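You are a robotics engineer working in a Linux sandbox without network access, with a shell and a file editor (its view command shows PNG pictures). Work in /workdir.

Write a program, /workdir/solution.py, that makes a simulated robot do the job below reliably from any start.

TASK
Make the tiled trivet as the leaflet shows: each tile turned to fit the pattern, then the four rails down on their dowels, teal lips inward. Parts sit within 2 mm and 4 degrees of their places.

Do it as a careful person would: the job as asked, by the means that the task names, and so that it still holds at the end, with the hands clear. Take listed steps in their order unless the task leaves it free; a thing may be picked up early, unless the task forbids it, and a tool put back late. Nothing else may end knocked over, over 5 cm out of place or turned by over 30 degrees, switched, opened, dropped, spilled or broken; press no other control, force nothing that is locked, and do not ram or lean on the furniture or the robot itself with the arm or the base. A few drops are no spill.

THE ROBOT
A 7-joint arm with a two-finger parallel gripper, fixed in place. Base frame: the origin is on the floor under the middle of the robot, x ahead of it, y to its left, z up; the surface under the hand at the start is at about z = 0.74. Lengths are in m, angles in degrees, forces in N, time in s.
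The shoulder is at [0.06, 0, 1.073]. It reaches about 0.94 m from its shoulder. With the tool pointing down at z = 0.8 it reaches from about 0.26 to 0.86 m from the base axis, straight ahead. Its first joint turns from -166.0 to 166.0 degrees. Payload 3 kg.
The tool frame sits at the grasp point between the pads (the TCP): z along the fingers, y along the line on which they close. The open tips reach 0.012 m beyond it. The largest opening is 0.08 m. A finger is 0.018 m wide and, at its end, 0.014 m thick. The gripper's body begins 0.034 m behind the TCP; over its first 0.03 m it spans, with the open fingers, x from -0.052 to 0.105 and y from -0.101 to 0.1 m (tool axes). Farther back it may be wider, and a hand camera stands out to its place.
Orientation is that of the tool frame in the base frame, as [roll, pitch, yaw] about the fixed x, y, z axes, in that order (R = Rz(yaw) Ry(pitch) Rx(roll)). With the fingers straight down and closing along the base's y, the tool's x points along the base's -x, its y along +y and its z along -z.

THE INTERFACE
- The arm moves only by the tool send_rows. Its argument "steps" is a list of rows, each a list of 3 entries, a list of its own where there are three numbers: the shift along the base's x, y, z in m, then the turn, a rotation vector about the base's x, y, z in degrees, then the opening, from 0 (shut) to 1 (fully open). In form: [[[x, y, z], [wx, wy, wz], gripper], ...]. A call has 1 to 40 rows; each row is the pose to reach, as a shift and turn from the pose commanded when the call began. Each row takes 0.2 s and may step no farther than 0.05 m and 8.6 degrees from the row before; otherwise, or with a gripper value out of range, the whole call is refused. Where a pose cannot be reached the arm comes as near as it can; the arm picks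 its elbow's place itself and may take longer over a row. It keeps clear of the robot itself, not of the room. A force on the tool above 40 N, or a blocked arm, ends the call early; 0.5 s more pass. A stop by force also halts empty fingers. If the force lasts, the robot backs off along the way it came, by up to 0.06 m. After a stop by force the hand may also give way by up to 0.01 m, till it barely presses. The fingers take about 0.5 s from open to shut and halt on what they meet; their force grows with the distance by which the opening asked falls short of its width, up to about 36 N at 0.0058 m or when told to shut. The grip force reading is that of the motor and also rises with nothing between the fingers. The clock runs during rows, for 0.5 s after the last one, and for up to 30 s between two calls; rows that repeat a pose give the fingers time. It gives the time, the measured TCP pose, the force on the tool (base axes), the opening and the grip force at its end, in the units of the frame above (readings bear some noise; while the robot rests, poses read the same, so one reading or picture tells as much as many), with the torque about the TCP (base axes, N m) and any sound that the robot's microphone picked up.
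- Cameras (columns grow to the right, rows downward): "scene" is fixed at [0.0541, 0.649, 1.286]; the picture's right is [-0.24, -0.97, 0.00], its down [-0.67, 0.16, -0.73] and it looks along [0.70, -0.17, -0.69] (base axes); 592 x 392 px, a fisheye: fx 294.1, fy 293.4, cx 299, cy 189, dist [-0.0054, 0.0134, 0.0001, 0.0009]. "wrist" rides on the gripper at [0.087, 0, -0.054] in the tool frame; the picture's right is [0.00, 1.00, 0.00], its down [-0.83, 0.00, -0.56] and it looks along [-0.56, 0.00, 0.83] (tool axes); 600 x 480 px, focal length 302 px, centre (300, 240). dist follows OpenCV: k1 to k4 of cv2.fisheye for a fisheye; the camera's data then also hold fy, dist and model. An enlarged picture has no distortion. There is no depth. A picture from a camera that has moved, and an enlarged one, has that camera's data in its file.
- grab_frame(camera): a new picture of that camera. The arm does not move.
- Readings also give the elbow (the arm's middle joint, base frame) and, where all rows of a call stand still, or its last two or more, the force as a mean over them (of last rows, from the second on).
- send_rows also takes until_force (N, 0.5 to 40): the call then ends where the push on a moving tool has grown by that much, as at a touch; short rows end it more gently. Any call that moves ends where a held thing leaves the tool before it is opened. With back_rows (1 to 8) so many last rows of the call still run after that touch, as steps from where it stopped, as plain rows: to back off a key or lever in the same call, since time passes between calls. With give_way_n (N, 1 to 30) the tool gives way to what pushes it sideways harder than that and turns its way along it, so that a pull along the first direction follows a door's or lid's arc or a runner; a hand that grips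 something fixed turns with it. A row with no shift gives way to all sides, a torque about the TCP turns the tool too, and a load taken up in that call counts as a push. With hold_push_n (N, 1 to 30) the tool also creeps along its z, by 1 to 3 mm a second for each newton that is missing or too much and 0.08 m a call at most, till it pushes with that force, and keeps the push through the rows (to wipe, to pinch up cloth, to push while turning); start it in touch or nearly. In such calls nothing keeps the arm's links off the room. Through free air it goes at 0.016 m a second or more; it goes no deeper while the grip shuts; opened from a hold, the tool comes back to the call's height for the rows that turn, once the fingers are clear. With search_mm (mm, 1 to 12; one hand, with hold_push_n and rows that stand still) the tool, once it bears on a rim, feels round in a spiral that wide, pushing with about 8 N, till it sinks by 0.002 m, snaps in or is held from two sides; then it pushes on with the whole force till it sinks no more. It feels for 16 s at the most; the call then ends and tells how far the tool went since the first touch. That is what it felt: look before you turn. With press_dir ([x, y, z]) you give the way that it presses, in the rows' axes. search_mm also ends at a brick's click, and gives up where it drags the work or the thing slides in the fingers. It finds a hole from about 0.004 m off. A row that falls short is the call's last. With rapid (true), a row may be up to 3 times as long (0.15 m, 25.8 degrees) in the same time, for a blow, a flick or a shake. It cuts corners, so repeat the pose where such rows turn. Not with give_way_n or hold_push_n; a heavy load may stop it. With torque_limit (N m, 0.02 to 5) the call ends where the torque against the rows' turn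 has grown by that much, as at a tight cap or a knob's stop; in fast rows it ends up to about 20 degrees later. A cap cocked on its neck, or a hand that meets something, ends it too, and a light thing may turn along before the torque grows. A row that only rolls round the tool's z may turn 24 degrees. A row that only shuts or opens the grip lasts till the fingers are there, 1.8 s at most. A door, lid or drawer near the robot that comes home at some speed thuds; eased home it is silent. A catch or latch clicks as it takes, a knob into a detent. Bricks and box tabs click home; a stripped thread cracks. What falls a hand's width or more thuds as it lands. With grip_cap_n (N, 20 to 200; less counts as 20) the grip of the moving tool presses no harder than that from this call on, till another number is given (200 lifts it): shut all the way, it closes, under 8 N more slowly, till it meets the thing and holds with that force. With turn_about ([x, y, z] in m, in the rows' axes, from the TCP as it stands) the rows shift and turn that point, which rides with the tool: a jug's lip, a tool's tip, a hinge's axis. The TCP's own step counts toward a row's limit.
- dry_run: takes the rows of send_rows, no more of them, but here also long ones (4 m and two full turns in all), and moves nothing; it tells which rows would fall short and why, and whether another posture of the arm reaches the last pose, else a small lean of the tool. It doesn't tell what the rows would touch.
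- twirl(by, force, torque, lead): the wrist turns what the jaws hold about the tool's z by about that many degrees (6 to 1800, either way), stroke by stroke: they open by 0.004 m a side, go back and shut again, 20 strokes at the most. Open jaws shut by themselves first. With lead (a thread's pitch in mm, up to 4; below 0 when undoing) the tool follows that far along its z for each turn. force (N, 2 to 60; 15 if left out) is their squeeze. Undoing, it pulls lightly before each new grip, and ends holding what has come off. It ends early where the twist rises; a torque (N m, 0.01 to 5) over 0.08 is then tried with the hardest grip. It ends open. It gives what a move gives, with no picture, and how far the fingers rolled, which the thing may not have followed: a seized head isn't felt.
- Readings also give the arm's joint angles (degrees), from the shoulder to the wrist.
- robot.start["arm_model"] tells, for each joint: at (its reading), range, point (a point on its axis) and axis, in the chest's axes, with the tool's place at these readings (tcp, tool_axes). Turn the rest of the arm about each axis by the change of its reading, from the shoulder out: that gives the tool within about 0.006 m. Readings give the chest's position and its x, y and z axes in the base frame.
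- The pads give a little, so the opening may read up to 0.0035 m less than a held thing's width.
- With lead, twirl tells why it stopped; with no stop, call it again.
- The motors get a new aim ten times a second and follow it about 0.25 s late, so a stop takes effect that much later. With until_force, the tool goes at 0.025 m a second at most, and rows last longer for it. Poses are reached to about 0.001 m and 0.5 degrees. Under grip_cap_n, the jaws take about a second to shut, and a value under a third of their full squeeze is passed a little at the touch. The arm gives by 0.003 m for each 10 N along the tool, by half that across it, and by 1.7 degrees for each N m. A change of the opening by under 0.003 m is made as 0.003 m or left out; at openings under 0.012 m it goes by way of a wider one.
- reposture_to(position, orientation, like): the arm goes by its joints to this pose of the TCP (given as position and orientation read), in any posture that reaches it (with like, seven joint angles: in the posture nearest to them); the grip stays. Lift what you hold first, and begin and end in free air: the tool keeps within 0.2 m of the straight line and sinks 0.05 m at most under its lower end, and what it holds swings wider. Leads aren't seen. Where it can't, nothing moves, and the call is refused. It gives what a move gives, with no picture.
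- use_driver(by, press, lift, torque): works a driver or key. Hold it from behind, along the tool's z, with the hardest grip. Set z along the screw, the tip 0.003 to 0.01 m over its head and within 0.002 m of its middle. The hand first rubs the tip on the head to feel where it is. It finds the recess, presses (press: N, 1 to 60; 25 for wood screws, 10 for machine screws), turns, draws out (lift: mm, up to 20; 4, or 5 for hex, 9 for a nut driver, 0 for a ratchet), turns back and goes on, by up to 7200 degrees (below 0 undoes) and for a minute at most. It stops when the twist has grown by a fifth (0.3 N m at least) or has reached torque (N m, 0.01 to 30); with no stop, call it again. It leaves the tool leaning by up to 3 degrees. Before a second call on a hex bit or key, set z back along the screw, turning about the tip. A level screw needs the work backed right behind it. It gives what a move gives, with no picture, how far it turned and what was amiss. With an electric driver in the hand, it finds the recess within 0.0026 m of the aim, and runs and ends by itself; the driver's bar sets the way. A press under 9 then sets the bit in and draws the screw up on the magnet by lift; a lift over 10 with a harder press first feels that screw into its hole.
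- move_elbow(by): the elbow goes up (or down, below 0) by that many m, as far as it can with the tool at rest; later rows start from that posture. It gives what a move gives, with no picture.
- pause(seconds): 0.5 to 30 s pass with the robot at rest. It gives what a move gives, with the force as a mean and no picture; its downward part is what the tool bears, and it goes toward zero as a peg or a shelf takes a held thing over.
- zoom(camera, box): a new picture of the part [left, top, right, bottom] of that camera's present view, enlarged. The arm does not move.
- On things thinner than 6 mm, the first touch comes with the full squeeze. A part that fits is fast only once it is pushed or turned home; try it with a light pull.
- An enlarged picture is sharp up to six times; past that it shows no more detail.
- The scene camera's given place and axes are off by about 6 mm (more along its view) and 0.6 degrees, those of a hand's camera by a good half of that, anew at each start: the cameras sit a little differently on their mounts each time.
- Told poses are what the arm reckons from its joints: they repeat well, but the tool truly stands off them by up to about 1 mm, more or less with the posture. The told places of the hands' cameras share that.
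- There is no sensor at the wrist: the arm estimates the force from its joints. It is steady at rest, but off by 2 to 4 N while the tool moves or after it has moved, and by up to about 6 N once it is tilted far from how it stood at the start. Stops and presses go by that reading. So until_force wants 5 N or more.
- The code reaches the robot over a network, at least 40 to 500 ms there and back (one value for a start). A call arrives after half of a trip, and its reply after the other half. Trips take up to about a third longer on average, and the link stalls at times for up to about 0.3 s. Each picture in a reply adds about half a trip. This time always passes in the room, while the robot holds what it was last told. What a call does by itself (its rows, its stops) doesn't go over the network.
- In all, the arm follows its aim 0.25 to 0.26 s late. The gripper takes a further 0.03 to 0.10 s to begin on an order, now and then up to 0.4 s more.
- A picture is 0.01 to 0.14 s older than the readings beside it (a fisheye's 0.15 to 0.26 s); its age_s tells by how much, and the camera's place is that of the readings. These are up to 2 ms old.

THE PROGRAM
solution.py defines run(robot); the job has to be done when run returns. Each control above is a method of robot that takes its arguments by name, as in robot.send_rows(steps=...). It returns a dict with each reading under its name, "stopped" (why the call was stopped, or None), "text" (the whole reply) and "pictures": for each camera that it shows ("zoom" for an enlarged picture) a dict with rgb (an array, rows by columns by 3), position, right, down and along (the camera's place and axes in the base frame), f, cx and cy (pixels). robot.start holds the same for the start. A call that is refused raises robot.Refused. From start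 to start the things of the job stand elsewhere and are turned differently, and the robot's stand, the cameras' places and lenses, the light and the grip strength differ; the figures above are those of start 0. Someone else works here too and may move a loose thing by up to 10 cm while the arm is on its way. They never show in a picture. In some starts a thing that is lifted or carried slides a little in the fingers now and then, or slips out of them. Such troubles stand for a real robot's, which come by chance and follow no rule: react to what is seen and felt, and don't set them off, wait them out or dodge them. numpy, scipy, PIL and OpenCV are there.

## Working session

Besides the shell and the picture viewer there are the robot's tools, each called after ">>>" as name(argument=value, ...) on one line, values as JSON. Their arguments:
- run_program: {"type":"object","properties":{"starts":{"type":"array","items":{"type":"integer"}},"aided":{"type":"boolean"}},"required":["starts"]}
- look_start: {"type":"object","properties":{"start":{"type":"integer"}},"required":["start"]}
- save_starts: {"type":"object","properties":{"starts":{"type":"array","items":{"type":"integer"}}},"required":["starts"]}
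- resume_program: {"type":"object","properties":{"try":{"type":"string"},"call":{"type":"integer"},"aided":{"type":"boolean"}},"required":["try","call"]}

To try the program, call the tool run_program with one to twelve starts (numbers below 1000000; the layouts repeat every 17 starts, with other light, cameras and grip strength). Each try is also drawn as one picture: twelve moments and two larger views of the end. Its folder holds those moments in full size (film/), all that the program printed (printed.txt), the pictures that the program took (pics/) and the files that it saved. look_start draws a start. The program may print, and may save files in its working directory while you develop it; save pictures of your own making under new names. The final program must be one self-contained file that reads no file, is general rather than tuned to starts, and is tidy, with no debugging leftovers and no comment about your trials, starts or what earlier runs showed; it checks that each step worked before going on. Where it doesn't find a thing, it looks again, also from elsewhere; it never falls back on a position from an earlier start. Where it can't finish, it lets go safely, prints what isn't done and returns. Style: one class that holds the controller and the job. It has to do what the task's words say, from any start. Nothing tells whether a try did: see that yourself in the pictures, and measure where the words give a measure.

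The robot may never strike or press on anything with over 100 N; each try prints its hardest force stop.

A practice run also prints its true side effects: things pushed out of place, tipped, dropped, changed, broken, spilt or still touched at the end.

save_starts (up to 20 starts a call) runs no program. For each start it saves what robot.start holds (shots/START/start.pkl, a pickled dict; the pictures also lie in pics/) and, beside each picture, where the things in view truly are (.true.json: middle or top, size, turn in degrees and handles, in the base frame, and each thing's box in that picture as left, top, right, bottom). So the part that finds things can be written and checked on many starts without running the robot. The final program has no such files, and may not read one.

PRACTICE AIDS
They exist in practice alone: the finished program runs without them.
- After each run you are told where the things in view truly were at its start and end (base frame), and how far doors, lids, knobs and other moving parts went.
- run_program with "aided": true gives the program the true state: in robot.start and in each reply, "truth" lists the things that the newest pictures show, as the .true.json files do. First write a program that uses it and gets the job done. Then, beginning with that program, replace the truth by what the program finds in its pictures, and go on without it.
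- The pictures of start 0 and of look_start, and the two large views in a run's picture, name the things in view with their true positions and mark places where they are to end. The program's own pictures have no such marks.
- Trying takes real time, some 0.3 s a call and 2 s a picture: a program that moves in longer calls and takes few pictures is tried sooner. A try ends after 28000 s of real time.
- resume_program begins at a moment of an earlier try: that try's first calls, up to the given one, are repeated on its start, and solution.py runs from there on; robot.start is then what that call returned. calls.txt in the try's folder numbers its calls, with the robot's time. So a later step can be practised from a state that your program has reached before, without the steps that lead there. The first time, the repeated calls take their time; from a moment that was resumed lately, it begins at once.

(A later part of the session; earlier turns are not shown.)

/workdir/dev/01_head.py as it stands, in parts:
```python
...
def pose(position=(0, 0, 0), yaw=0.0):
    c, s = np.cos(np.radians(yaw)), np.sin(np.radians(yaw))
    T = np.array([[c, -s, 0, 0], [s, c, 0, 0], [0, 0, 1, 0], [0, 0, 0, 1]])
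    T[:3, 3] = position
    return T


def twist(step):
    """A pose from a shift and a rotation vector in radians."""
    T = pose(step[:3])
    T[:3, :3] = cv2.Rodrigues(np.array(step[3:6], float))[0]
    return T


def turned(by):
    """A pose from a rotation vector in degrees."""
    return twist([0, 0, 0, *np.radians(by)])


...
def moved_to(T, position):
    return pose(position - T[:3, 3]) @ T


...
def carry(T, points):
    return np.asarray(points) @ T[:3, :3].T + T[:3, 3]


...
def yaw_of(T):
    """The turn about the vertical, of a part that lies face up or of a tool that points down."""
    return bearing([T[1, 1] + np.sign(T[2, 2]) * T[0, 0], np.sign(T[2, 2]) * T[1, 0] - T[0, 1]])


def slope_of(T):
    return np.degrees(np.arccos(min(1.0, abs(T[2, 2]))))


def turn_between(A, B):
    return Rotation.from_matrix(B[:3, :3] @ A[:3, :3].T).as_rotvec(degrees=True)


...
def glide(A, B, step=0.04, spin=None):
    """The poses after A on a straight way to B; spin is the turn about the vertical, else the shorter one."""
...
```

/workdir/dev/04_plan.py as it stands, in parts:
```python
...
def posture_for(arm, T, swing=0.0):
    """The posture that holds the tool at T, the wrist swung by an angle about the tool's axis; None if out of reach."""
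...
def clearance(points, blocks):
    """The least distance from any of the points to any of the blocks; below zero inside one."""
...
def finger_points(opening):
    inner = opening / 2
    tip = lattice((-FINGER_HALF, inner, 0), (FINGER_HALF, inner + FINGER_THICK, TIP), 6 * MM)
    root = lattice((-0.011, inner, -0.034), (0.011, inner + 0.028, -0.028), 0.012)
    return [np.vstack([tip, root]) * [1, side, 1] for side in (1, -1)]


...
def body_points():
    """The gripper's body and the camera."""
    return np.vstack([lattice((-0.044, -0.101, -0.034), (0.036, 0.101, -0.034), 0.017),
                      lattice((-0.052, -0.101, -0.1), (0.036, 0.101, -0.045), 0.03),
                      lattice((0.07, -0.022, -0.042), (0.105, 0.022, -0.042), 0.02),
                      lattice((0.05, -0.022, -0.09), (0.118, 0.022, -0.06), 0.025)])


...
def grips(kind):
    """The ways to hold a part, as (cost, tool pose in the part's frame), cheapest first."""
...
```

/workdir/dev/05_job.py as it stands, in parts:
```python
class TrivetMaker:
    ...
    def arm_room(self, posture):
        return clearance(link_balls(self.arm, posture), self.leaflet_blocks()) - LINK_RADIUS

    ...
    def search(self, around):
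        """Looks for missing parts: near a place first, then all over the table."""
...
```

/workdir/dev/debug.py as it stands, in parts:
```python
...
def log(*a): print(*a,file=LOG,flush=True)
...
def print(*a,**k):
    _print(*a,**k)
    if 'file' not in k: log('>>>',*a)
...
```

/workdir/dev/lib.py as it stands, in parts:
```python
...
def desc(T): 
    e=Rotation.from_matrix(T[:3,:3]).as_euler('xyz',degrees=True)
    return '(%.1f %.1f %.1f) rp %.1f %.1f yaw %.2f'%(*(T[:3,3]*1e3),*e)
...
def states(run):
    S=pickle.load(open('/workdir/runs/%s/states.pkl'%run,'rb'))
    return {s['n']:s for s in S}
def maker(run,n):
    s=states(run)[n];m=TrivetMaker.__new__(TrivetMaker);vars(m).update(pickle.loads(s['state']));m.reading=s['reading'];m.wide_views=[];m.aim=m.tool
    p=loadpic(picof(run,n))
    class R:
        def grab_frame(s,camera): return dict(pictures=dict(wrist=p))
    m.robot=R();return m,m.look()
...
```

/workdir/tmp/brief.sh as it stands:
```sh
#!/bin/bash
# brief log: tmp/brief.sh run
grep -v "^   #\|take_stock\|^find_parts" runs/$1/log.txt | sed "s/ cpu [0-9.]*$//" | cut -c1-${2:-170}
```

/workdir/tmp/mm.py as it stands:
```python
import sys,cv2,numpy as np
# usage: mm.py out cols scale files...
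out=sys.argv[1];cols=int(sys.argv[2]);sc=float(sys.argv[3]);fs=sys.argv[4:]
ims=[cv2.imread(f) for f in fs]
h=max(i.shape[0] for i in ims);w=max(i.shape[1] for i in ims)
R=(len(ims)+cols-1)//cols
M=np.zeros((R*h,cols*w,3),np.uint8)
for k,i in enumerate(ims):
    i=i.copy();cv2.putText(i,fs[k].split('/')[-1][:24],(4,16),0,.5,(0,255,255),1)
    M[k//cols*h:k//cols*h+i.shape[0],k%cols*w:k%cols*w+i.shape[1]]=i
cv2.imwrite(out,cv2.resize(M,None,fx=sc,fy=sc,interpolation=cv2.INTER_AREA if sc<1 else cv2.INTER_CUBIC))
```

```bash
cd /workdir && tmp/brief.sh 017_start35 | grep -v "boardfit\|measure_board" | head -70; grep -h "^survey\|^find_parts" runs/017*/log.txt | cut -c1-100
```

```text
survey ('(703.0 -20.8 763.2 | -0.0 0.0 89.76)', '(442.5 -376.4 740.0 | 0.0 0.0 0.25)')
find_board (True, '(703.7 -21.7 762.1 | 0.0 0.0 89.75)')
calibrate [-2.3  -2.53 -0.91] [-0.04  0.23 -0.1 ] (700.8 -20.7 762.1 | 0.0 0.0 89.91) 0.36415996484189606
calibrate_camera (array([-2.3 , -3.09, -0.09]), array([-0.04,  0.23, -0.1 ]), '(700.8 -20.7 761.1 | 0.0 0.0 89.91)')
choose ('yellow tile', '(701.8 -417.1 764.7 | 0.0 0.0 113.65)', 'grip', '(0.0 0.0 7.3 | y-90 s0)', 'cost 0.4 swing None')
>>> yellow tile: a yellow tile doesn't lie still
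choose ('yellow tile', '(574.2 -388.8 761.9 | 0.0 0.0 87.90)', 'grip', '(0.0 0.0 7.3 | y-0 s0)', 'cost 0.5 swing None')
take ('(574.6 -389.6 760.2 | 0.0 0.0 88.05)', 'grip', '(0.2 -0.6 6.8 | 179.8 -0.1 179.85)')
measure_grip (True, '(-0.3 0.0 7.0 | 179.9 0.2 179.79)')
measure_grip (True, '(-0.4 -0.0 7.1 | 179.9 0.2 179.83)')
release at (0.5 -0.2 2.3 | -0.0 -0.1 0.16)
sits_well (np.True_, '(0.1 -0.1 0.3 | 0.0 0.3 -0.28)')
>>> yellow tile: in place
choose ('yellow tile', '(704.4 -418.2 760.5 | 0.0 0.0 114.01)', 'grip', '(0.0 0.0 7.3 | y-0 s0)', 'cost 0.5 swing None')
take ('(704.8 -418.3 760.6 | 0.0 0.0 114.06)', 'grip', '(0.0 -0.2 7.4 | 179.9 -0.2 -179.86)')
measure_grip (True, '(0.1 -0.0 8.0 | 179.9 0.0 -179.85)')
measure_grip (True, '(0.1 -0.0 8.0 | 179.9 0.1 -179.85)')
release at (-0.1 0.0 2.8 | -0.1 0.1 0.24)
sits_well (np.True_, '(0.3 0.0 0.4 | 0.2 0.4 0.18)')
>>> yellow tile: in place
choose ('green tile', '(653.1 -311.8 760.7 | 0.0 0.0 -89.56)', 'grip', '(0.0 0.0 7.3 | y-0 s0)', 'cost 0.4 swing None')
take ('(652.9 -310.3 760.6 | 0.0 0.0 -89.76)', 'grip', '(-0.4 0.1 7.5 | 180.0 0.0 179.86)')
sweep_room (13, array([  5.,  35.,   0., 106.,  -0.,  39., -85.]))
sweep_room (63, array([  5.,  30.,   0., 106.,   0.,  44., -85.]))
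go_by_joints ('(700.6 57.4 800.6 | y90 s0)', 0.0)
measure_grip (True, '(-0.5 0.0 8.1 | -179.8 0.0 179.82)')
measure_grip (True, '(-0.5 0.0 8.1 | -179.9 0.0 179.83)')
release at (0.0 0.3 2.1 | 0.0 0.2 -0.04)
sits_well (np.True_, '(-0.1 -0.2 0.5 | -0.1 0.1 -0.15)')
>>> green tile: in place
choose ('green tile', '(730.5 -310.3 760.5 | 0.0 0.0 -92.26)', 'grip', '(0.0 0.0 7.3 | y180 s0)', 'cost 0.4 swing None')
take ('(730.7 -311.2 760.6 | 0.0 0.0 -92.24)', 'grip', '(0.1 0.0 6.7 | 179.8 -0.2 0.04)')
measure_grip (True, '(-0.0 0.0 7.1 | 179.9 0.0 0.01)')
measure_grip (True, '(-0.0 0.0 7.1 | 179.9 0.1 -0.01)')
release at (0.5 0.6 2.7 | 0.0 0.1 0.41)
sits_well (np.True_, '(0.5 0.2 0.6 | 0.1 -0.4 0.09)')
>>> green tile: in place
choose ('green tile', '(652.8 -232.7 760.4 | -0.1 -2.2 87.15)', 'grip', '(0.0 0.0 7.3 | y-0 s0)', 'cost 0.5 swing None')
>>> green tile: a green tile is no longer where it was
choose ('green tile', '(660.0 -317.2 760.1 | 0.0 0.0 82.68)', 'grip', '(0.0 0.0 7.3 | y-0 s0)', 'cost 0.6 swing None')
take ('(659.9 -317.7 760.6 | 0.0 0.0 82.72)', 'grip', '(0.3 -0.1 7.3 | -179.9 0.1 -179.92)')
measure_grip (True, '(0.0 -0.1 7.8 | 179.9 0.3 -179.77)')
measure_grip (True, '(0.0 -0.1 7.8 | 179.9 0.3 -179.78)')
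release at (-0.3 0.2 2.6 | -0.2 -0.3 0.04)
sits_well (np.True_, '(-0.4 -0.0 0.4 | -0.1 0.2 -0.08)')
>>> green tile: in place
choose ('green tile', '(730.5 -233.3 760.6 | 0.0 0.0 92.68)', 'grip', '(0.0 0.0 7.3 | y-0 s0)', 'cost 2.2 swing None')
take ('(730.7 -233.3 760.6 | 0.0 0.0 92.81)', 'grip', '(0.1 -0.0 7.5 | 179.9 -0.5 -179.81)')
measure_grip (True, '(-0.5 -0.1 7.8 | 179.8 0.0 -179.98)')
measure_grip (True, '(-0.5 -0.1 7.8 | 179.8 0.0 -179.99)')
release at (0.1 -0.6 4.4 | 0.1 -0.2 -0.12)
sits_well (np.True_, '(0.0 -0.1 0.4 | 0.0 0.2 -0.30)')
>>> green tile: in place
choose ('green tile', '(497.5 -233.3 760.6 | 0.0 0.0 -1.36)', 'grip', '(7.0 0.0 7.7 | y-0 s10)', 'cost 3.0 swing None')
   ROOM arm 95 hand 19
   ROOM arm 89 hand 13
   ROOM arm 89 hand 12
take ('(496.4 -232.9 760.2 | 0.0 0.0 -1.81)', 'grip', '(6.8 0.1 7.4 | 179.9 -10.1 179.81)')
measure_grip (True, '(6.8 -0.0 7.9 | 179.9 -10.0 179.70)')
measure_grip (True, '(6.8 -0.0 7.9 | 179.9 -10.0 179.71)')
release at (-0.2 -0.3 2.2 | 0.0 0.1 -0.23)
sits_well (np.True_, '(0.2 0.1 -1.1 | 0.8 -0.9 0.31)')
>>> green tile: in place
choose ('green tile', '(853.6 -365.5 757.4 | 0.0 0.0 -6.56)', 'grip', '(-13.0 0.0 7.1 | y180 s45)', 'cost 26.4 swing 35')
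sweep_room (12, array([-21.,  66.,  -4.,  62.,  61.,  15., 111.]))
sweep_room (62, array([-20.,  60.,  -6.,  66.,  60.,  17., 114.]))
go_by_joints ('(840.7 -364.0 802.6 | y173 s45)', 35)
   ROOM arm 18 hand 291
   ROOM arm 18 hand 292
   ROOM arm 9 hand 290
survey ('(703.0 -20.8 763.2 | -0.0 0.0 89.76)', '(442.5 -376.4 740.0 | 0.0 0.0 0.25)') cpu 5.4
find_parts ('(440.1 -375.7 741.1 | 0.0 0.0 0.26)', 'gr(729.1 -310.9 761.3 | 0.0 0.0 -92.25) d11.28; 
survey ('(701.4 -20.4 760.2 | 0.0 -0.0 89.88)', '(443.0 -374.8 740.0 | 0.0 0.0 0.25)') cpu 5.5
find_parts ('(440.8 -375.5 739.6 | 0.0 0.0 -0.06)', 'lo(663.9 179.0 762.7 | 0.0 0.0 -170.43) d0.86; 
survey ('(473.4 584.5 758.4 | -0.0 0.0 135.09)', '(537.1 154.7 740.0 | 0.0 0.0 45.62)') cpu 5.4
find_parts ('(539.0 155.1 739.8 | 0.0 0.0 45.67)', 'lo(272.3 699.4 763.9 | 0.0 0.0 -136.99) d0.26; l
survey ('(578.0 478.1 758.8 | 0.0 0.0 134.95)', '(644.2 46.0 740.0 | 0.0 0.0 45.63)') cpu 5.8
find_parts ('(646.3 51.7 741.0 | 0.0 0.0 45.98)', 'gr(741.2 358.0 760.5 | 0.0 0.0 138.11) d10.81; gr
```

```bash
cd /workdir && cat > tmp/b3.py <<'E'
exec(open('/workdir/dev/lib.py').read())
run='017_start36';S=states(run);n=list(S)[-3]
m,v=maker(run,n)
for p in m.loose: print(p.kind,desc(p.T),p.doubt)
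part=[p for p in m.loose if p.kind=='green tile'][0]
blocks=m.blocks(part.T,part);fingers=np.vstack(finger_points(.056))
seen=set()
for cost,g in grips(part.kind):
    T=part.T@g
    if posture_for(m.arm,T) is None: continue
    rows=[]
    for sw in range(-100,101,5):
        p=posture_for(m.arm,T,sw)
        if p is not None: rows.append((round(m.arm_room(p)*1e3),sw,round(p.swivel),round(p.spare),round(p.stretch,3)))
    rows.sort(reverse=True)
    print('yaw %.0f slope %.0f'%(yaw_of(T),slope_of(T)),np.round(g[:3,3]*1e3),'fing %.1f body %.1f'%(clearance(carry(T,fingers),blocks)*1e3,clearance(carry(T,body_points()),blocks)*1e3),rows[:2],[r for r in rows if abs(r[2])<65 and r[3]>8][:1])
E
python tmp/b3.py | sort -k2,2n -k4,4n | head -120 | cut -c1-200
```

```text
blue tile (493.1 -381.8 759.1) rp 0.0 0.0 yaw -177.81 0.0003280732507735988
green tile (780.6 -366.7 755.0) rp -11.3 -0.8 yaw -92.62 0.0003478766321132619
blue tile (569.8 -304.7 759.2) rp 0.0 0.0 yaw -87.16 0.0007681113961580875
blue tile (487.9 -265.6 759.5) rp 0.0 0.0 yaw -60.39 0.0005779965658562195
blue tile (570.2 -226.3 758.8) rp 0.0 0.0 yaw -0.50 0.0003570082714993962
long rail (664.3 179.1 763.0) rp 0.0 0.0 yaw -170.73 0.00043977707392016255
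short rail (654.1 238.1 762.2) rp 0.0 0.0 yaw -170.52 0.0017554175456454837
long rail (644.0 297.5 762.6) rp 0.0 0.0 yaw -170.56 0.0008976240666996332
short rail (634.1 356.3 763.1) rp 0.0 0.0 yaw -170.53 0.002389374078736087
yaw 177 slope 9 [ -0. -13.   8.] fing 11.7 body 51.1 [(86, 20, 48, -15, np.float64(0.697)), (82, 15, 29, -12, np.float64(0.695))] [(26, -10, -23, 13, np.float64(0.693))]
yaw 177 slope 9 [ -0. -18.   8.] fing 12.7 body 52.1 [(93, 20, 43, -15, np.float64(0.693)), (88, 15, 27, -12, np.float64(0.69))] [(35, -10, -22, 13, np.float64(0.689))]
yaw 177 slope 9 [-0. -7.  8.] fing 10.5 body 49.9 [(78, 20, 56, -15, np.float64(0.703)), (75, 15, 32, -12, np.float64(0.7))] [(13, -10, -25, 13, np.float64(0.699))]
yaw 177 slope 9 [0. 0. 8.] fing 9.1 body 48.5 [(64, 15, 38, -12, np.float64(0.707)), (57, 10, 21, -7, np.float64(0.705))] [(-3, -10, -27, 13, np.float64(0.705))]
yaw 177 slope 9 [0. 7. 8.] fing 7.7 body 47.2 [(50, 15, 49, -12, np.float64(0.713)), (45, 10, 25, -7, np.float64(0.711))] [(-23, -10, -32, 13, np.float64(0.711))]
yaw 178 slope 19 [ -0. -13.   7.] fing 10.2 body 41.8 [(104, 25, 31, -7, np.float64(0.676)), (98, 20, 19, -12, np.float64(0.673))] [(52, -10, -20, 10, np.float64(0.669))]
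yaw 178 slope 19 [ -0. -18.   7.] fing 11.2 body 42.8 [(117, 30, 51, -2, np.float64(0.675)), (108, 25, 28, -7, np.float64(0.671))] [(59, -10, -20, 10, np.float64(0.664))]
yaw 178 slope 19 [ 0. 13.  7.] fing 5.1 body 36.7 [(73, 20, 32, -13, np.float64(0.696)), (66, 15, 18, -14, np.float64(0.694))] [(11, -10, -24, 11, np.float64(0.693))]
yaw 178 slope 19 [-0. -7.  7.] fing 9.0 body 40.6 [(100, 25, 35, -7, np.float64(0.681)), (92, 20, 21, -12, np.float64(0.678))] [(44, -10, -21, 10, np.float64(0.674))]
yaw 178 slope 19 [0. 0. 7.] fing 7.6 body 39.2 [(95, 25, 41, -7, np.float64(0.688)), (86, 20, 24, -12, np.float64(0.685))] [(33, -10, -22, 10, np.float64(0.681))]
yaw 178 slope 19 [0. 7. 7.] fing 6.3 body 37.8 [(89, 25, 50, -7, np.float64(0.694)), (79, 20, 27, -12, np.float64(0.691))] [(22, -10, -23, 10, np.float64(0.687))]
yaw 178 slope 24 [ -0. -13.   7.] fing 9.9 body 37.2 [(109, 30, 30, 0, np.float64(0.669)), (101, 25, 17, -5, np.float64(0.666))] [(47, -15, -26, 13, np.float64(0.661))]
yaw 178 slope 24 [ -0. -18.   7.] fing 10.9 body 38.2 [(112, 30, 27, 1, np.float64(0.665)), (105, 25, 15, -4, np.float64(0.661))] [(53, -15, -26, 12, np.float64(0.656))]
yaw 178 slope 24 [ 0. 13.  7.] fing 4.8 body 32.1 [(82, 25, 31, -6, np.float64(0.689)), (73, 20, 17, -11, np.float64(0.686))] [(21, -10, -24, 9, np.float64(0.683))]
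yaw 178 slope 24 [-0. -7.  7.] fing 8.8 body 36.0 [(106, 30, 34, 0, np.float64(0.674)), (97, 25, 19, -5, np.float64(0.671))] [(39, -15, -27, 13, np.float64(0.666))]
yaw 178 slope 24 [0. 0. 7.] fing 7.4 body 34.7 [(103, 30, 42, 0, np.float64(0.681)), (92, 25, 22, -5, np.float64(0.677))] [(28, -15, -28, 13, np.float64(0.672))]
yaw 178 slope 24 [0. 7. 7.] fing 6.0 body 33.3 [(86, 25, 26, -5, np.float64(0.684)), (79, 20, 14, -10, np.float64(0.681))] [(17, -15, -29, 13, np.float64(0.679))]
yaw 178 slope 29 [ -0. -13.   7.] fing 9.7 body 32.5 [(110, 35, 26, 8, np.float64(0.664)), (101, 30, 12, 3, np.float64(0.66))] [(47, -15, -26, 10, np.float64(0.652))]
yaw 178 slope 29 [ -0. -18.   7.] fing 10.7 body 33.4 [(112, 35, 22, 8, np.float64(0.659)), (104, 30, 11, 3, np.float64(0.656))] [(52, -15, -26, 10, np.float64(0.648))]
yaw 178 slope 29 [ 0. 13.  7.] fing 4.6 body 27.4 [(86, 30, 29, 2, np.float64(0.684)), (76, 25, 14, -3, np.float64(0.68))] [(14, -15, -29, 11, np.float64(0.676))]
yaw 178 slope 29 [-0. -7.  7.] fing 8.5 body 31.3 [(109, 35, 32, 8, np.float64(0.669)), (97, 30, 15, 3, np.float64(0.666))] [(42, -15, -27, 10, np.float64(0.658))]
yaw 178 slope 29 [0. 0. 7.] fing 7.1 body 29.9 [(112, 35, 48, 8, np.float64(0.675)), (93, 30, 19, 3, np.float64(0.672))] [(33, -15, -28, 10, np.float64(0.664))]
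yaw 178 slope 29 [0. 7. 7.] fing 5.7 body 28.5 [(89, 30, 23, 2, np.float64(0.678)), (81, 25, 11, -3, np.float64(0.675))] [(23, -15, -29, 11, np.float64(0.67))]
yaw 178 slope 34 [ -0. -13.   7.] fing 9.4 body 27.5 [(106, 40, 19, 16, np.float64(0.66)), (96, 35, 5, 11, np.float64(0.656))] [(106, 40, 19, 16, np.float64(0.66))]
yaw 178 slope 34 [ -0. -18.   7.] fing 10.4 body 28.5 [(107, 40, 14, 17, np.float64(0.656)), (99, 35, 3, 12, np.float64(0.652))] [(107, 40, 14, 17, np.float64(0.656))]
yaw 178 slope 34 [ 0. 13.  7.] fing 4.3 body 22.4 [(85, 35, 23, 10, np.float64(0.68)), (73, 30, 8, 5, np.float64(0.676))] [(85, 35, 23, 10, np.float64(0.68))]
yaw 178 slope 34 [-0. -7.  7.] fing 8.2 body 26.3 [(106, 40, 26, 16, np.float64(0.665)), (93, 35, 8, 11, np.float64(0.662))] [(106, 40, 26, 16, np.float64(0.665))]
yaw 178 slope 34 [0. 0. 7.] fing 6.9 body 25.0 [(89, 35, 12, 11, np.float64(0.668)), (81, 30, 2, 6, np.float64(0.664))] [(89, 35, 12, 11, np.float64(0.668))]
yaw 178 slope 34 [0. 7. 7.] fing 5.5 body 23.6 [(86, 35, 17, 11, np.float64(0.674)), (77, 30, 5, 6, np.float64(0.671))] [(86, 35, 17, 11, np.float64(0.674))]
```

```bash
cd /workdir && grep -B16 "doesn't lie still" runs/017_start35/log.txt | cut -c1-230; grep -A60 "choose.*853" runs/017_start35/log.txt | grep -v "boardfit\|measure_board\|take_stock" | cut -c1-230
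```

```text
take_stock (16, 1) cpu 1.1
   #33 t95 send_rows n6 d[-0.   0.1  0. ] w[ 0.   0.1 35. ] g0.70  -> [ 704.9 -417.9  806.2] q[-31  60  -3  63   3  57 -93] F[-0.3, -0.3, 1.4] w0.0555  
   #34 grab_frame
take_stock (16, 3) cpu 1.0
   #35 t99 send_rows n6 d[-0.2 -0.2 -0.5] w[ -0.2  -0.1 -35. ] g0.70  -> [ 704.6 -418.3  805. ] q[-28  61  -8  64   8  56 -60] F[0.3, -1.2, 3.2] w0.0555  
   #36 grab_frame
take_stock (16, 1) cpu 1.2
   #37 t102 send_rows n6 d[-0. -0.  0.] w[-0.  -0.1 35. ] g0.70  -> [ 704.5 -418.3  805.1] q[-31  60  -2  64   2  56 -92] F[-1.2, -1.1, 1.4] w0.0555  
   #38 grab_frame
take_stock (16, 3) cpu 1.0
   #39 t105 send_rows n6 d[0.2 0.4 0.3] w[  0.3   0.  -34.9] g0.70  -> [ 704.8 -417.6  805.7] q[-28  61  -8  63   8  57 -60] F[-0.1, -0.3, 1.4] w0.0555  
   #40 grab_frame
take_stock (16, 1) cpu 1.0
   #41 t108 send_rows n6 d[-0.   0.1  0.2] w[ 0.1  0.  35. ] g0.70  -> [ 704.4 -417.8  805.5] q[-32  60  -2  63   2  56 -93] F[0.2, -1.1, 1.2] w0.0555  
   #42 grab_frame
take_stock (16, 3) cpu 1.0
>>> yellow tile: a yellow tile doesn't lie still
choose ('green tile', '(853.6 -365.5 757.4 | 0.0 0.0 -6.56)', 'grip', '(-13.0 0.0 7.1 | y180 s45)', 'cost 26.4 swing 35') cpu 0.3
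   #158 t289 send_rows n2 d[ 0.  -0.1  7.7] w[-0.1 -0.   0. ] g0.70  -> [759.5 -47.3 826.5] q[  6  49 -11  80   3  59 -38] F[-0.8, -1.4, -0.8] w0.0549  
sweep_room (12, array([-21.,  66.,  -4.,  62.,  61.,  15., 111.])) cpu 0.1
   #159 t290 send_rows n4 d[-0.2 -0.2 50.1] w[-0. -0. -0.] g0.70  -> [759.9 -47.  876.7] q[  6  45 -11  80   2  63 -38] F[1.2, -1.8, 0.1] w0.0549  
sweep_room (62, array([-20.,  60.,  -6.,  66.,  60.,  17., 114.])) cpu 0.1
   #160 t293 reposture_to  -> [ 846.5 -157.8  872.4] q[-7 52 -9 74 31 40 38] F[-3.1, -0.7, 0.2] w0.0549  
   #161 t296 reposture_to  -> [ 840.6 -364.6  877.8] q[-19  60  -6  66  59  17 114] F[-5.6, -2.8, 1.4] w0.0549  
   #162 t298 send_rows n5 d[  0.1   0.6 -75.2] w[ 0.1 -0.1  0.2] g0.70  -> [ 840.3 -363.7  802.9] q[-22  70  -2  59  62  14 109] F[-3.2, -1.4, 2.9] w0.0549  
go_by_joints ('(840.7 -364.0 802.6 | y173 s45)', 35) cpu 0.4
   #163 grab_frame
   #164 t300 send_rows n4 d[  6.5  -0.6 -32.5] w[-0.4 -2.3 -0.1] g0.70  -> [ 847.3 -363.5  769.7] q[-23  77   1  50  62  13 106] F[-3.4, -1.9, 1.2] w0.0549  
   ROOM arm 18 hand 291
   #165 t302 send_rows n2 d[-0.2 -1.   0.8] w[-0.1  0.1 -0.1] g0.70  -> [ 847.2 -365.   771.1] q[-23  77   1  50  62  13 106] F[-3.8, -1.4, 0.5] w0.0549  
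   ROOM arm 18 hand 292
   #166 t304 send_rows n8 d[  0.5   0.2 -12.3] w[-0.   0.  -0.1] g0.70 {'until_force': 7} -> [ 847.1 -365.1  758.8] q[-23  80   1  48  62  13 107] F[-3.6, -1.8, 1.8] w0.0549  
   ROOM arm 9 hand 290
   #167 t305 send_rows n1 d[0. 0. 0.] w[0 0 0] g0.00  -> [ 847.5 -365.1  758.8] q[-23  80   1  48  62  13 107] F[-3.9, -2.8, 1.4] w0.0474  
   ROOM arm 8 hand 290
take ('(860.8 -366.1 751.9 | 0.0 -2.4 -6.67)', 'grip', '(-13.0 -0.5 7.5 | -179.9 -45.1 0.08)') cpu 1.5
free_spot (651.9 -323.3 767.6 | y-97 s45) cpu 0.3
   #168 t307 send_rows n5 d[ 0.1 -0.1 72.3] w[ 0. -0.  0.] g0.00  -> [ 847.8 -365.   830.7] q[-22  68   0  59  62  14 108] F[-3.9, -1.1, 1.0] w0.0474  
sweep_room (-17, array([-66.,  65.,  42.,  72.,   1.,  76.,  60.])) cpu 0.1
   #169 t309 send_rows n4 d[ 0.1  0.  50.2] w[0. 0. 0.] g0.00  -> [ 847.3 -365.3  880.9] q[-21  61  -3  64  61  16 111] F[-4.6, -2.4, 1.6] w0.0474  
sweep_room (27, array([-67.,  60.,  44.,  73.,   2.,  79.,  62.])) cpu 0.1
   #170 t312 reposture_to  -> [ 651.8 -323.5  880.5] q[-67  60  44  73   2  79  62] F[-0.7, 0.9, 0.5] w0.0474  
   #171 t313 send_rows n5 d[  0.1   0.2 -79.9] w[ 0.1 -0.1  0. ] g0.00  -> [ 652.1 -322.7  800.5] q[-64  67  40  70   1  75  58] F[0.8, 1.5, 1.9] w0.0474  
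go_by_joints ('(651.9 -323.3 800.6 | y-97 s45)', 0.0) cpu 0.3
   #172 grab_frame
measure_grip (True, '(-13.3 -0.0 7.8 | -179.5 -45.4 -0.33)') cpu 0.1
free_spot (651.4 -323.5 767.9 | y-97 s45) cpu 0.2
   #173 t316 send_rows n2 d[ -0.7  -0.6 -18.9] w[0.2 0.4 0. ] g0.00  -> [ 651.3 -323.3  781.7] q[-63  70  39  68   1  75  58] F[-1.6, 1.7, 1.5] w0.0474  
   #174 t318 send_rows n8 d[  0.1  -0.1 -13.4] w[ 0.  -0.1 -0. ] g0.00 {'until_force': 7} -> [ 651.9 -324.   768.5] q[-62  71  38  67   1  75  58] F[-0.4, 0.4, 1.6] w0.0474  
release at (-47.0 -172.6 -14.8 | 0.2 0.1 83.59)
   #175 t320 send_rows n1 d[0. 0. 0.] w[0 0 0] g0.69  -> [ 651.9 -324.   768.7] q[-62  71  38  67   1  75  58] F[-0.4, 0.3, 2.1] w0.0552  
   #176 t321 send_rows n3 d[-0.4  0.4 37.3] w[ 0.  -0.1 -0. ] g0.69  -> [ 650.7 -323.   806.1] q[-65  67  41  71   1  76  59] F[-1.9, 1.5, 3.3] w0.0552  
choose ('green tile', '(653.3 -310.8 760.7 | 0.2 0.1 83.52)', 'grip', '(0.0 0.0 7.3 | y180 s0)', 'cost 1.7 swing None') cpu 0.5
   #177 t324 send_rows n8 d[ 2.3 12.4  0.1] w[-45.2   5.    0.2] g0.70  -> [ 653.4 -311.   805.9] q[-49  45  24  97 -24  43  83] F[-0.8, -1.1, 1.0] w0.0552  
   #178 grab_frame
   #179 t326 send_rows n3 d[  0.    0.2 -26.3] w[-0.2 -0.2 -0.1] g0.70  -> [ 653.6 -310.8  779.3] q[-47  48  22  97 -25  40  84] F[-1.3, -2.4, -0.6] w0.0552  
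   #180 t329 send_rows n7 d[ -0.1   0.  -11.9] w[ 0.1  0.1 -0.1] g0.70 {'until_force': 7} -> [ 653.2 -310.6  767.7] q[-47  49  21  96 -26  39  84] F[-1.0, 1.9, 1.3] w0.0552  
   #181 t330 send_rows n1 d[0. 0. 0.] w[0 0 0] g0.00  -> [ 653.2 -310.6  767.7] q[-47  49  21  96 -26  39  84] F[-1.0, 1.8, 1.3] w0.0471  
take ('(653.5 -310.7 760.3 | 0.0 0.0 83.44)', 'grip', '(0.1 0.3 7.4 | 179.8 0.2 0.16)') cpu 1.5
   #182 t336 send_rows n25 d[ 58.  184.5  32.8] w[  0.1  -0.1 164.4] g0.00  -> [ 710.8 -125.9  800.2] q[-53  57  50  96 -53  53 -50] F[-0.4, -2.1, 2.4] w0.0471  
   #183 t340 send_rows n16 d[ 41.7 131.7   0.2] w[ -0.1   0.1 112.1] g0.00  -> [753.    5.1 800.5] q[ -44   69   60   87  -65   64 -148] F[-0.1, -1.4, 0.6] w0.0471  
   #184 grab_frame
measure_grip (True, '(0.1 0.1 7.8 | 179.9 0.3 0.04)') cpu 0.1
   #185 t342 send_rows n2 d[-0.2 -0.6 -9.3] w[0.  0.1 0.1] g0.00  -> [752.3   5.  791.6] q[ -44   70   59   87  -65   63 -149] F[0.9, -2.5, 0.8] w0.0471  
   #186 grab_frame
measure_grip (True, '(0.1 0.1 7.8 | 179.9 0.3 0.04)') cpu 0.1
   #187 t343 send_rows n2 d[ 0.3 -0.  -7.3] w[-0.   0.1 -0.2] g0.00  -> [752.3   4.7 784.4] q[ -43   70   59   86  -65   62 -149] F[0.5, -1.7, 2.3] w0.0471  
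   #188 t345 send_rows n2 d[ 0.2  0.  -1.3] w[ 0.1  0.  -0.1] g0.00 {'until_force': 7} -> [753.2   5.3 782.7] q[ -43   70   59   86  -65   62 -148] F[1.9, -1.9, 1.6] w0.0471  
release at (0.5 0.5 4.4 | -0.1 -0.1 -0.23)
   #189 t346 send_rows n1 d[0. 0. 0.] w[0 0 0] g0.69  -> [753.2   5.3 782.9] q[ -43   70   59   86  -65   62 -148] F[1.8, -1.9, 2.1] w0.0549  
```

```bash
cd /workdir && head -c 1200 runs/017_start35/calls.txt; cat > tmp/b4.py <<'E'
exec(open('/workdir/dev/lib.py').read())
import re
run='017_start35';S=states(run);m,v=maker(run,list(S)[10]);arm=m.arm
def fk(q):
    T, axes, points = np.eye(4), [], []
    for axis, point, turn in zip(arm.axes, arm.points, np.radians(np.subtract(q, arm.zero))):
        axes.append(T[:3, :3] @ axis);points.append(carry(T, point))
        T = T @ pose(point) @ twist([0, 0, 0, *axis * turn]) @ pose(-point)
    return T@arm.tool,np.array(axes),np.array(points)
def track(q,way):
    q=np.array(q,float)
    for G in way:
        for _ in range(2):
            T,ax,pt=fk(q);Jm=np.vstack([np.cross(ax,T[:3,3]-pt).T,ax.T])
            q+=np.degrees(np.linalg.pinv(Jm)@np.concatenate([(G-T)[:3,3],np.radians(turn_between(T,G))]))
    return q
L=[l for l in open('runs/%s/log.txt'%run) if l.startswith('   #') and ' q[' in l]
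num=lambda s:np.array(s.split(),float)
prev=None
for l in L:
    q=num(re.search(r' q\[(.*?)\]',l).group(1))
    if prev is not None and 'send_rows' in l:
        d=num(re.search(r' d\[(.*?)\]',l).group(1))*1e-3;w=num(re.search(r' w\[(.*?)\]',l).group(1))
        if np.linalg.norm(w)>40 or np.linalg.norm(d)>.15:
            A=fk(prev)[0];B=moved_to(turned(w)@A,A[:3,3]+d)
            print(l[:8],np.round(w),q-prev,'err',np.round(track(prev,glide(A,B))-q))
    prev=q
E
python tmp/b4.py | head -50
```

```text
1 1.8 s send_rows
2 4.3 s send_rows
3 4.5 s grab_frame
4 7.1 s send_rows
5 7.3 s grab_frame
6 10.1 s send_rows
7 10.3 s grab_frame
8 19.5 s send_rows
9 19.7 s grab_frame
10 22.7 s send_rows
11 22.9 s grab_frame
12 26.7 s send_rows
13 26.8 s grab_frame
14 30.5 s send_rows
15 30.7 s grab_frame
16 32.5 s send_rows
17 32.6 s grab_frame
18 36.3 s send_rows
19 36.4 s grab_frame
20 38.7 s send_rows
21 42.1 s send_rows
22 43.2 s send_rows
23 71.7 s send_rows
24 71.8 s grab_frame
25 79.8 s send_rows
26 80.0 s grab_frame
27 85.5 s send_rows
28 85.7 s grab_frame
29 88.7 s send_rows
30 88.9 s grab_frame
31 92.0 s send_rows
32 92.2 s grab_frame
33 95.3 s send_rows
34 95.5 s grab_frame
35 98.6 s send_rows
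36 98.8 s grab_frame
37 101.9 s send_rows
38 102.2 s grab_frame
39 105.2 s send_rows
40 105.4 s grab_frame
41 108.3 s send_rows
42 108.5 s grab_frame
43 111.4 s send_rows
44 111.6 s grab_frame
45 114.6 s send_rows
46 116.7 s send_rows
47 118.3 s send_rows
48 121.7 s send_rows
49 121.8 s grab_frame
50 123.8 s send_rows
51 124.0 s grab_frame
52 125.3 s send_rows
53 126.3 s send_rows
54 127.4 s send_rows
55 128.7 s send_rows
56 129.8 s send_rows
57 131.1 s send_rows
58 131.2 s grab_frame
59 134.5    #2 t4 [-5. 12. 45.] [ 19.  18.  20. -17.   7.  11.  -8.] err [-0. -0. -0.  0. -0. -1. -0.]
   #4 t7 [  0.   0. -45.] [-19.   1. -21.   0.  -6.   0.   7.] err [-0. -0.  0.  0.  0. -0. -0.]
   #6 t1 [ -0.   0. -45.] [-20.  -2. -20.   0.  -6.   0.   7.] err [ 1. -0. -0.  0. -0.  1. -0.]
   #8 t2 [ 2.  2. -2.] [ 17.  49.  19. -14.  20. -33.  29.] err [-0. -0. -1.  0.  0. -0.  0.]
   #12 t [ 0. -0. 90.] [-18.   0.  12.   0.  -7.   0. -92.] err [-0.  0.  1. -0.  0.  0.  0.]
   #14 t [ 0.  0. 90.] [-12.  12.  15. -17. -11.   8. -83.] err [ 0. -0. -0. -0.  0. -0. -1.]
   #18 t [  0.   0. -90.] [ 15.  -2. -17.   1.  14.  -1.  81.] err [ 1. -0. -0.  0.  0. -1.  0.]
   #23 t [ -9.  12. -14.] [ 29. -12.   5. -10.  -1.  37.  49.] err [ 1. -0. -1. -0.  0.  1. -1.]
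   #25 t [ -0.   0. -14.] [-39.  -1. -23.   2.  -2.  -4. -46.] err [ 2. -0. -1.  1.  1. -1.  0.]
   #27 t [  5. -14.   9.] [-13.  34.   9. -33.  12. -13. -16.] err [-0.  0. -0. -0.  0.  1. -1.]
   #48 t [-0.  0.  2.] [30. -4.  3.  2. -3.  3. 32.] err [ 0. -0. -0. -0.  0. -0.  1.]
   #59 t [-0.  0. 24.] [-29.  24.   3. -42.  -3.  19. -54.] err [ 1. -0. -2.  0.  1. -1.  0.]
   #64 t [  -0.    0. -160.] [ 49. -23. -28.  42.  30. -15. 168.] err [-0. -0.  0. -0. -0.  1.  1.]
   #65 t [  0.  -0. -44.] [16.  1. -8.  1.  9.  1. 47.] err [-1.  0.  1.  0. -1.  0. -0.]
   #74 t [0. 0. 0.] [-29.   6.  -1.  -8.   3.   3. -30.] err [ 0.  0. -0.  0. -0.  0.  1.]
   #92 t [ 0.  0. -2.] [-28.  18.  -3. -30.   3.  13. -30.] err [ 1. -1. -0.  1.  0. -1.  0.]
   #97 t [-0.  0.  2.] [ 16. -18.   2.  30.  -2. -11.  15.] err [-1. -1. -1.  0.  0. -0. -0.]
   #110  [  0.  -0. -70.] [ 11.  -1. -12.   2.  14.  -3.  61.] err [ 1.  0. -0.  0.  1. -0. -1.]
   #117  [ 0. -0. 97.] [  2. -14.  21.  23. -22.  -7. -59.] err [ 0.  0. -0. -1. -1.  1.  0.]
   #126  [ -0.  -0. -88.] [  5.  16. -19. -32.  18.  12.  61.] err [-1. -0.  1.  2.  1. -2. -1.]
   #131  [-0. -0. 87.] [  1. -19.  18.  33. -20. -12. -54.] err [-1.  0.  1. -0.  0.  1. -0.]
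   #141  [ -12.   -2. -160.] [ 16.  -7. -39.  13.  22.  -1. 123.] err [ 2. -0. -0.  1. -1. -1.  1.]
   #147  [0. 0. 2.] [ 10.  23.   8. -52.  -1.  30.  24.] err [ 1.  0. -2. -1.  1. -1. -1.]
   #177  [-45.   5.   0.] [ 16. -22. -17.  26. -25. -33.  24.] err [-0. -0.  0.  1. -0.  0.  0.]
   #182  [  0.  -0. 164.] [  -6.    8.   29.    0.  -27.   14. -134.] err [-1.  1.  0. -0.  0.  1. -1.]
   #183  [ -0.   0. 112.] [  9.  12.  10.  -9. -12.  11. -98.] err [ 0.  1.  1. -1.  0.  1. -2.]
   #196  [-0.  0.  0.] [ -1.  16.   0.   1.   0. -17.   0.] err [ 1.  0. -0. -0. -0.  0.  0.]
   #201  [ -0.   0. -93.] [ 37.  -4. -16.   2.  17.   5. 102.] err [ 2.  1. -1. -1.  2.  0. -1.]
   #209  [ 2. -0. -0.] [-16.  -1.   1.   6.   4.  -5. -19.] err [ 1. -0. -1. -0.  0.  1.  0.]
   #214  [ 2.  2. 90.] [ 10.  -2.  19.  -5. -22.   7. -45.] err [-1. -1. -0. -0. -1.  1. -0.]
   #222  [ -9.   6. -87.] [-13.   0. -26.   5.  13.   3.  40.] err [-0.  0.  0.  1. -0. -0. -0.]
   #227  [  0.   0. -92.] [ 19.  16.  -2. -36.  24.  18. 102.] err [ 1. -0. -1.  1.  2.  1. -3.]
   #244  [ -0.  -0. 163.] [  8.   4.  34.  -6. -38. -10. -97.] err [ 1. -1. -1.  1. -1. -1.  1.]
   #257  [-2. 30. 10.] [ 33.  21.   3. -33.   2.  41.  23.] err [ 1.  1. -0. -1.  1.  0. -1.]
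   #262  [-0. -0. -7.] [-22.  -5.  -3.   4.   4.   1. -21.] err [-0. -1.  0.  1. -0.  0.  1.]
   #277  [-0.  0.  6.] [11. -2.  2.  7. -2. -4.  9.] err [ 0. -0.  1. -1. -1. -0.  0.]
   #282  [   0.    0. -165.] [  1.   3. -33.  -5.  35.   9. 112.] err [ 0.  1. -1. -1.  1.  2. -1.]
   #300  [ 0. -0.  7.] [25. -5.  4. 12. -4. -7. 26.] err [-0. -1.  1.  1. -0.  0. -0.]
   #305  [-0. -0. 82.] [-36.  -9.  14.  13. -13.  -1. -93.] err [-1.  0.  2. -1. -2.  0.  1.]
   #319  [  0.   0. -83.] [ 45.  11. -14. -20.  11.   6. 105.] err [ 1.  0.  0.  1.  0. -1.  1.]
   #324  [  0.  -0. -98.] [-13.  11. -21. -26.  22.  16.  55.] err [-0. -1.  1.  1.  1. -1. -1.]
```

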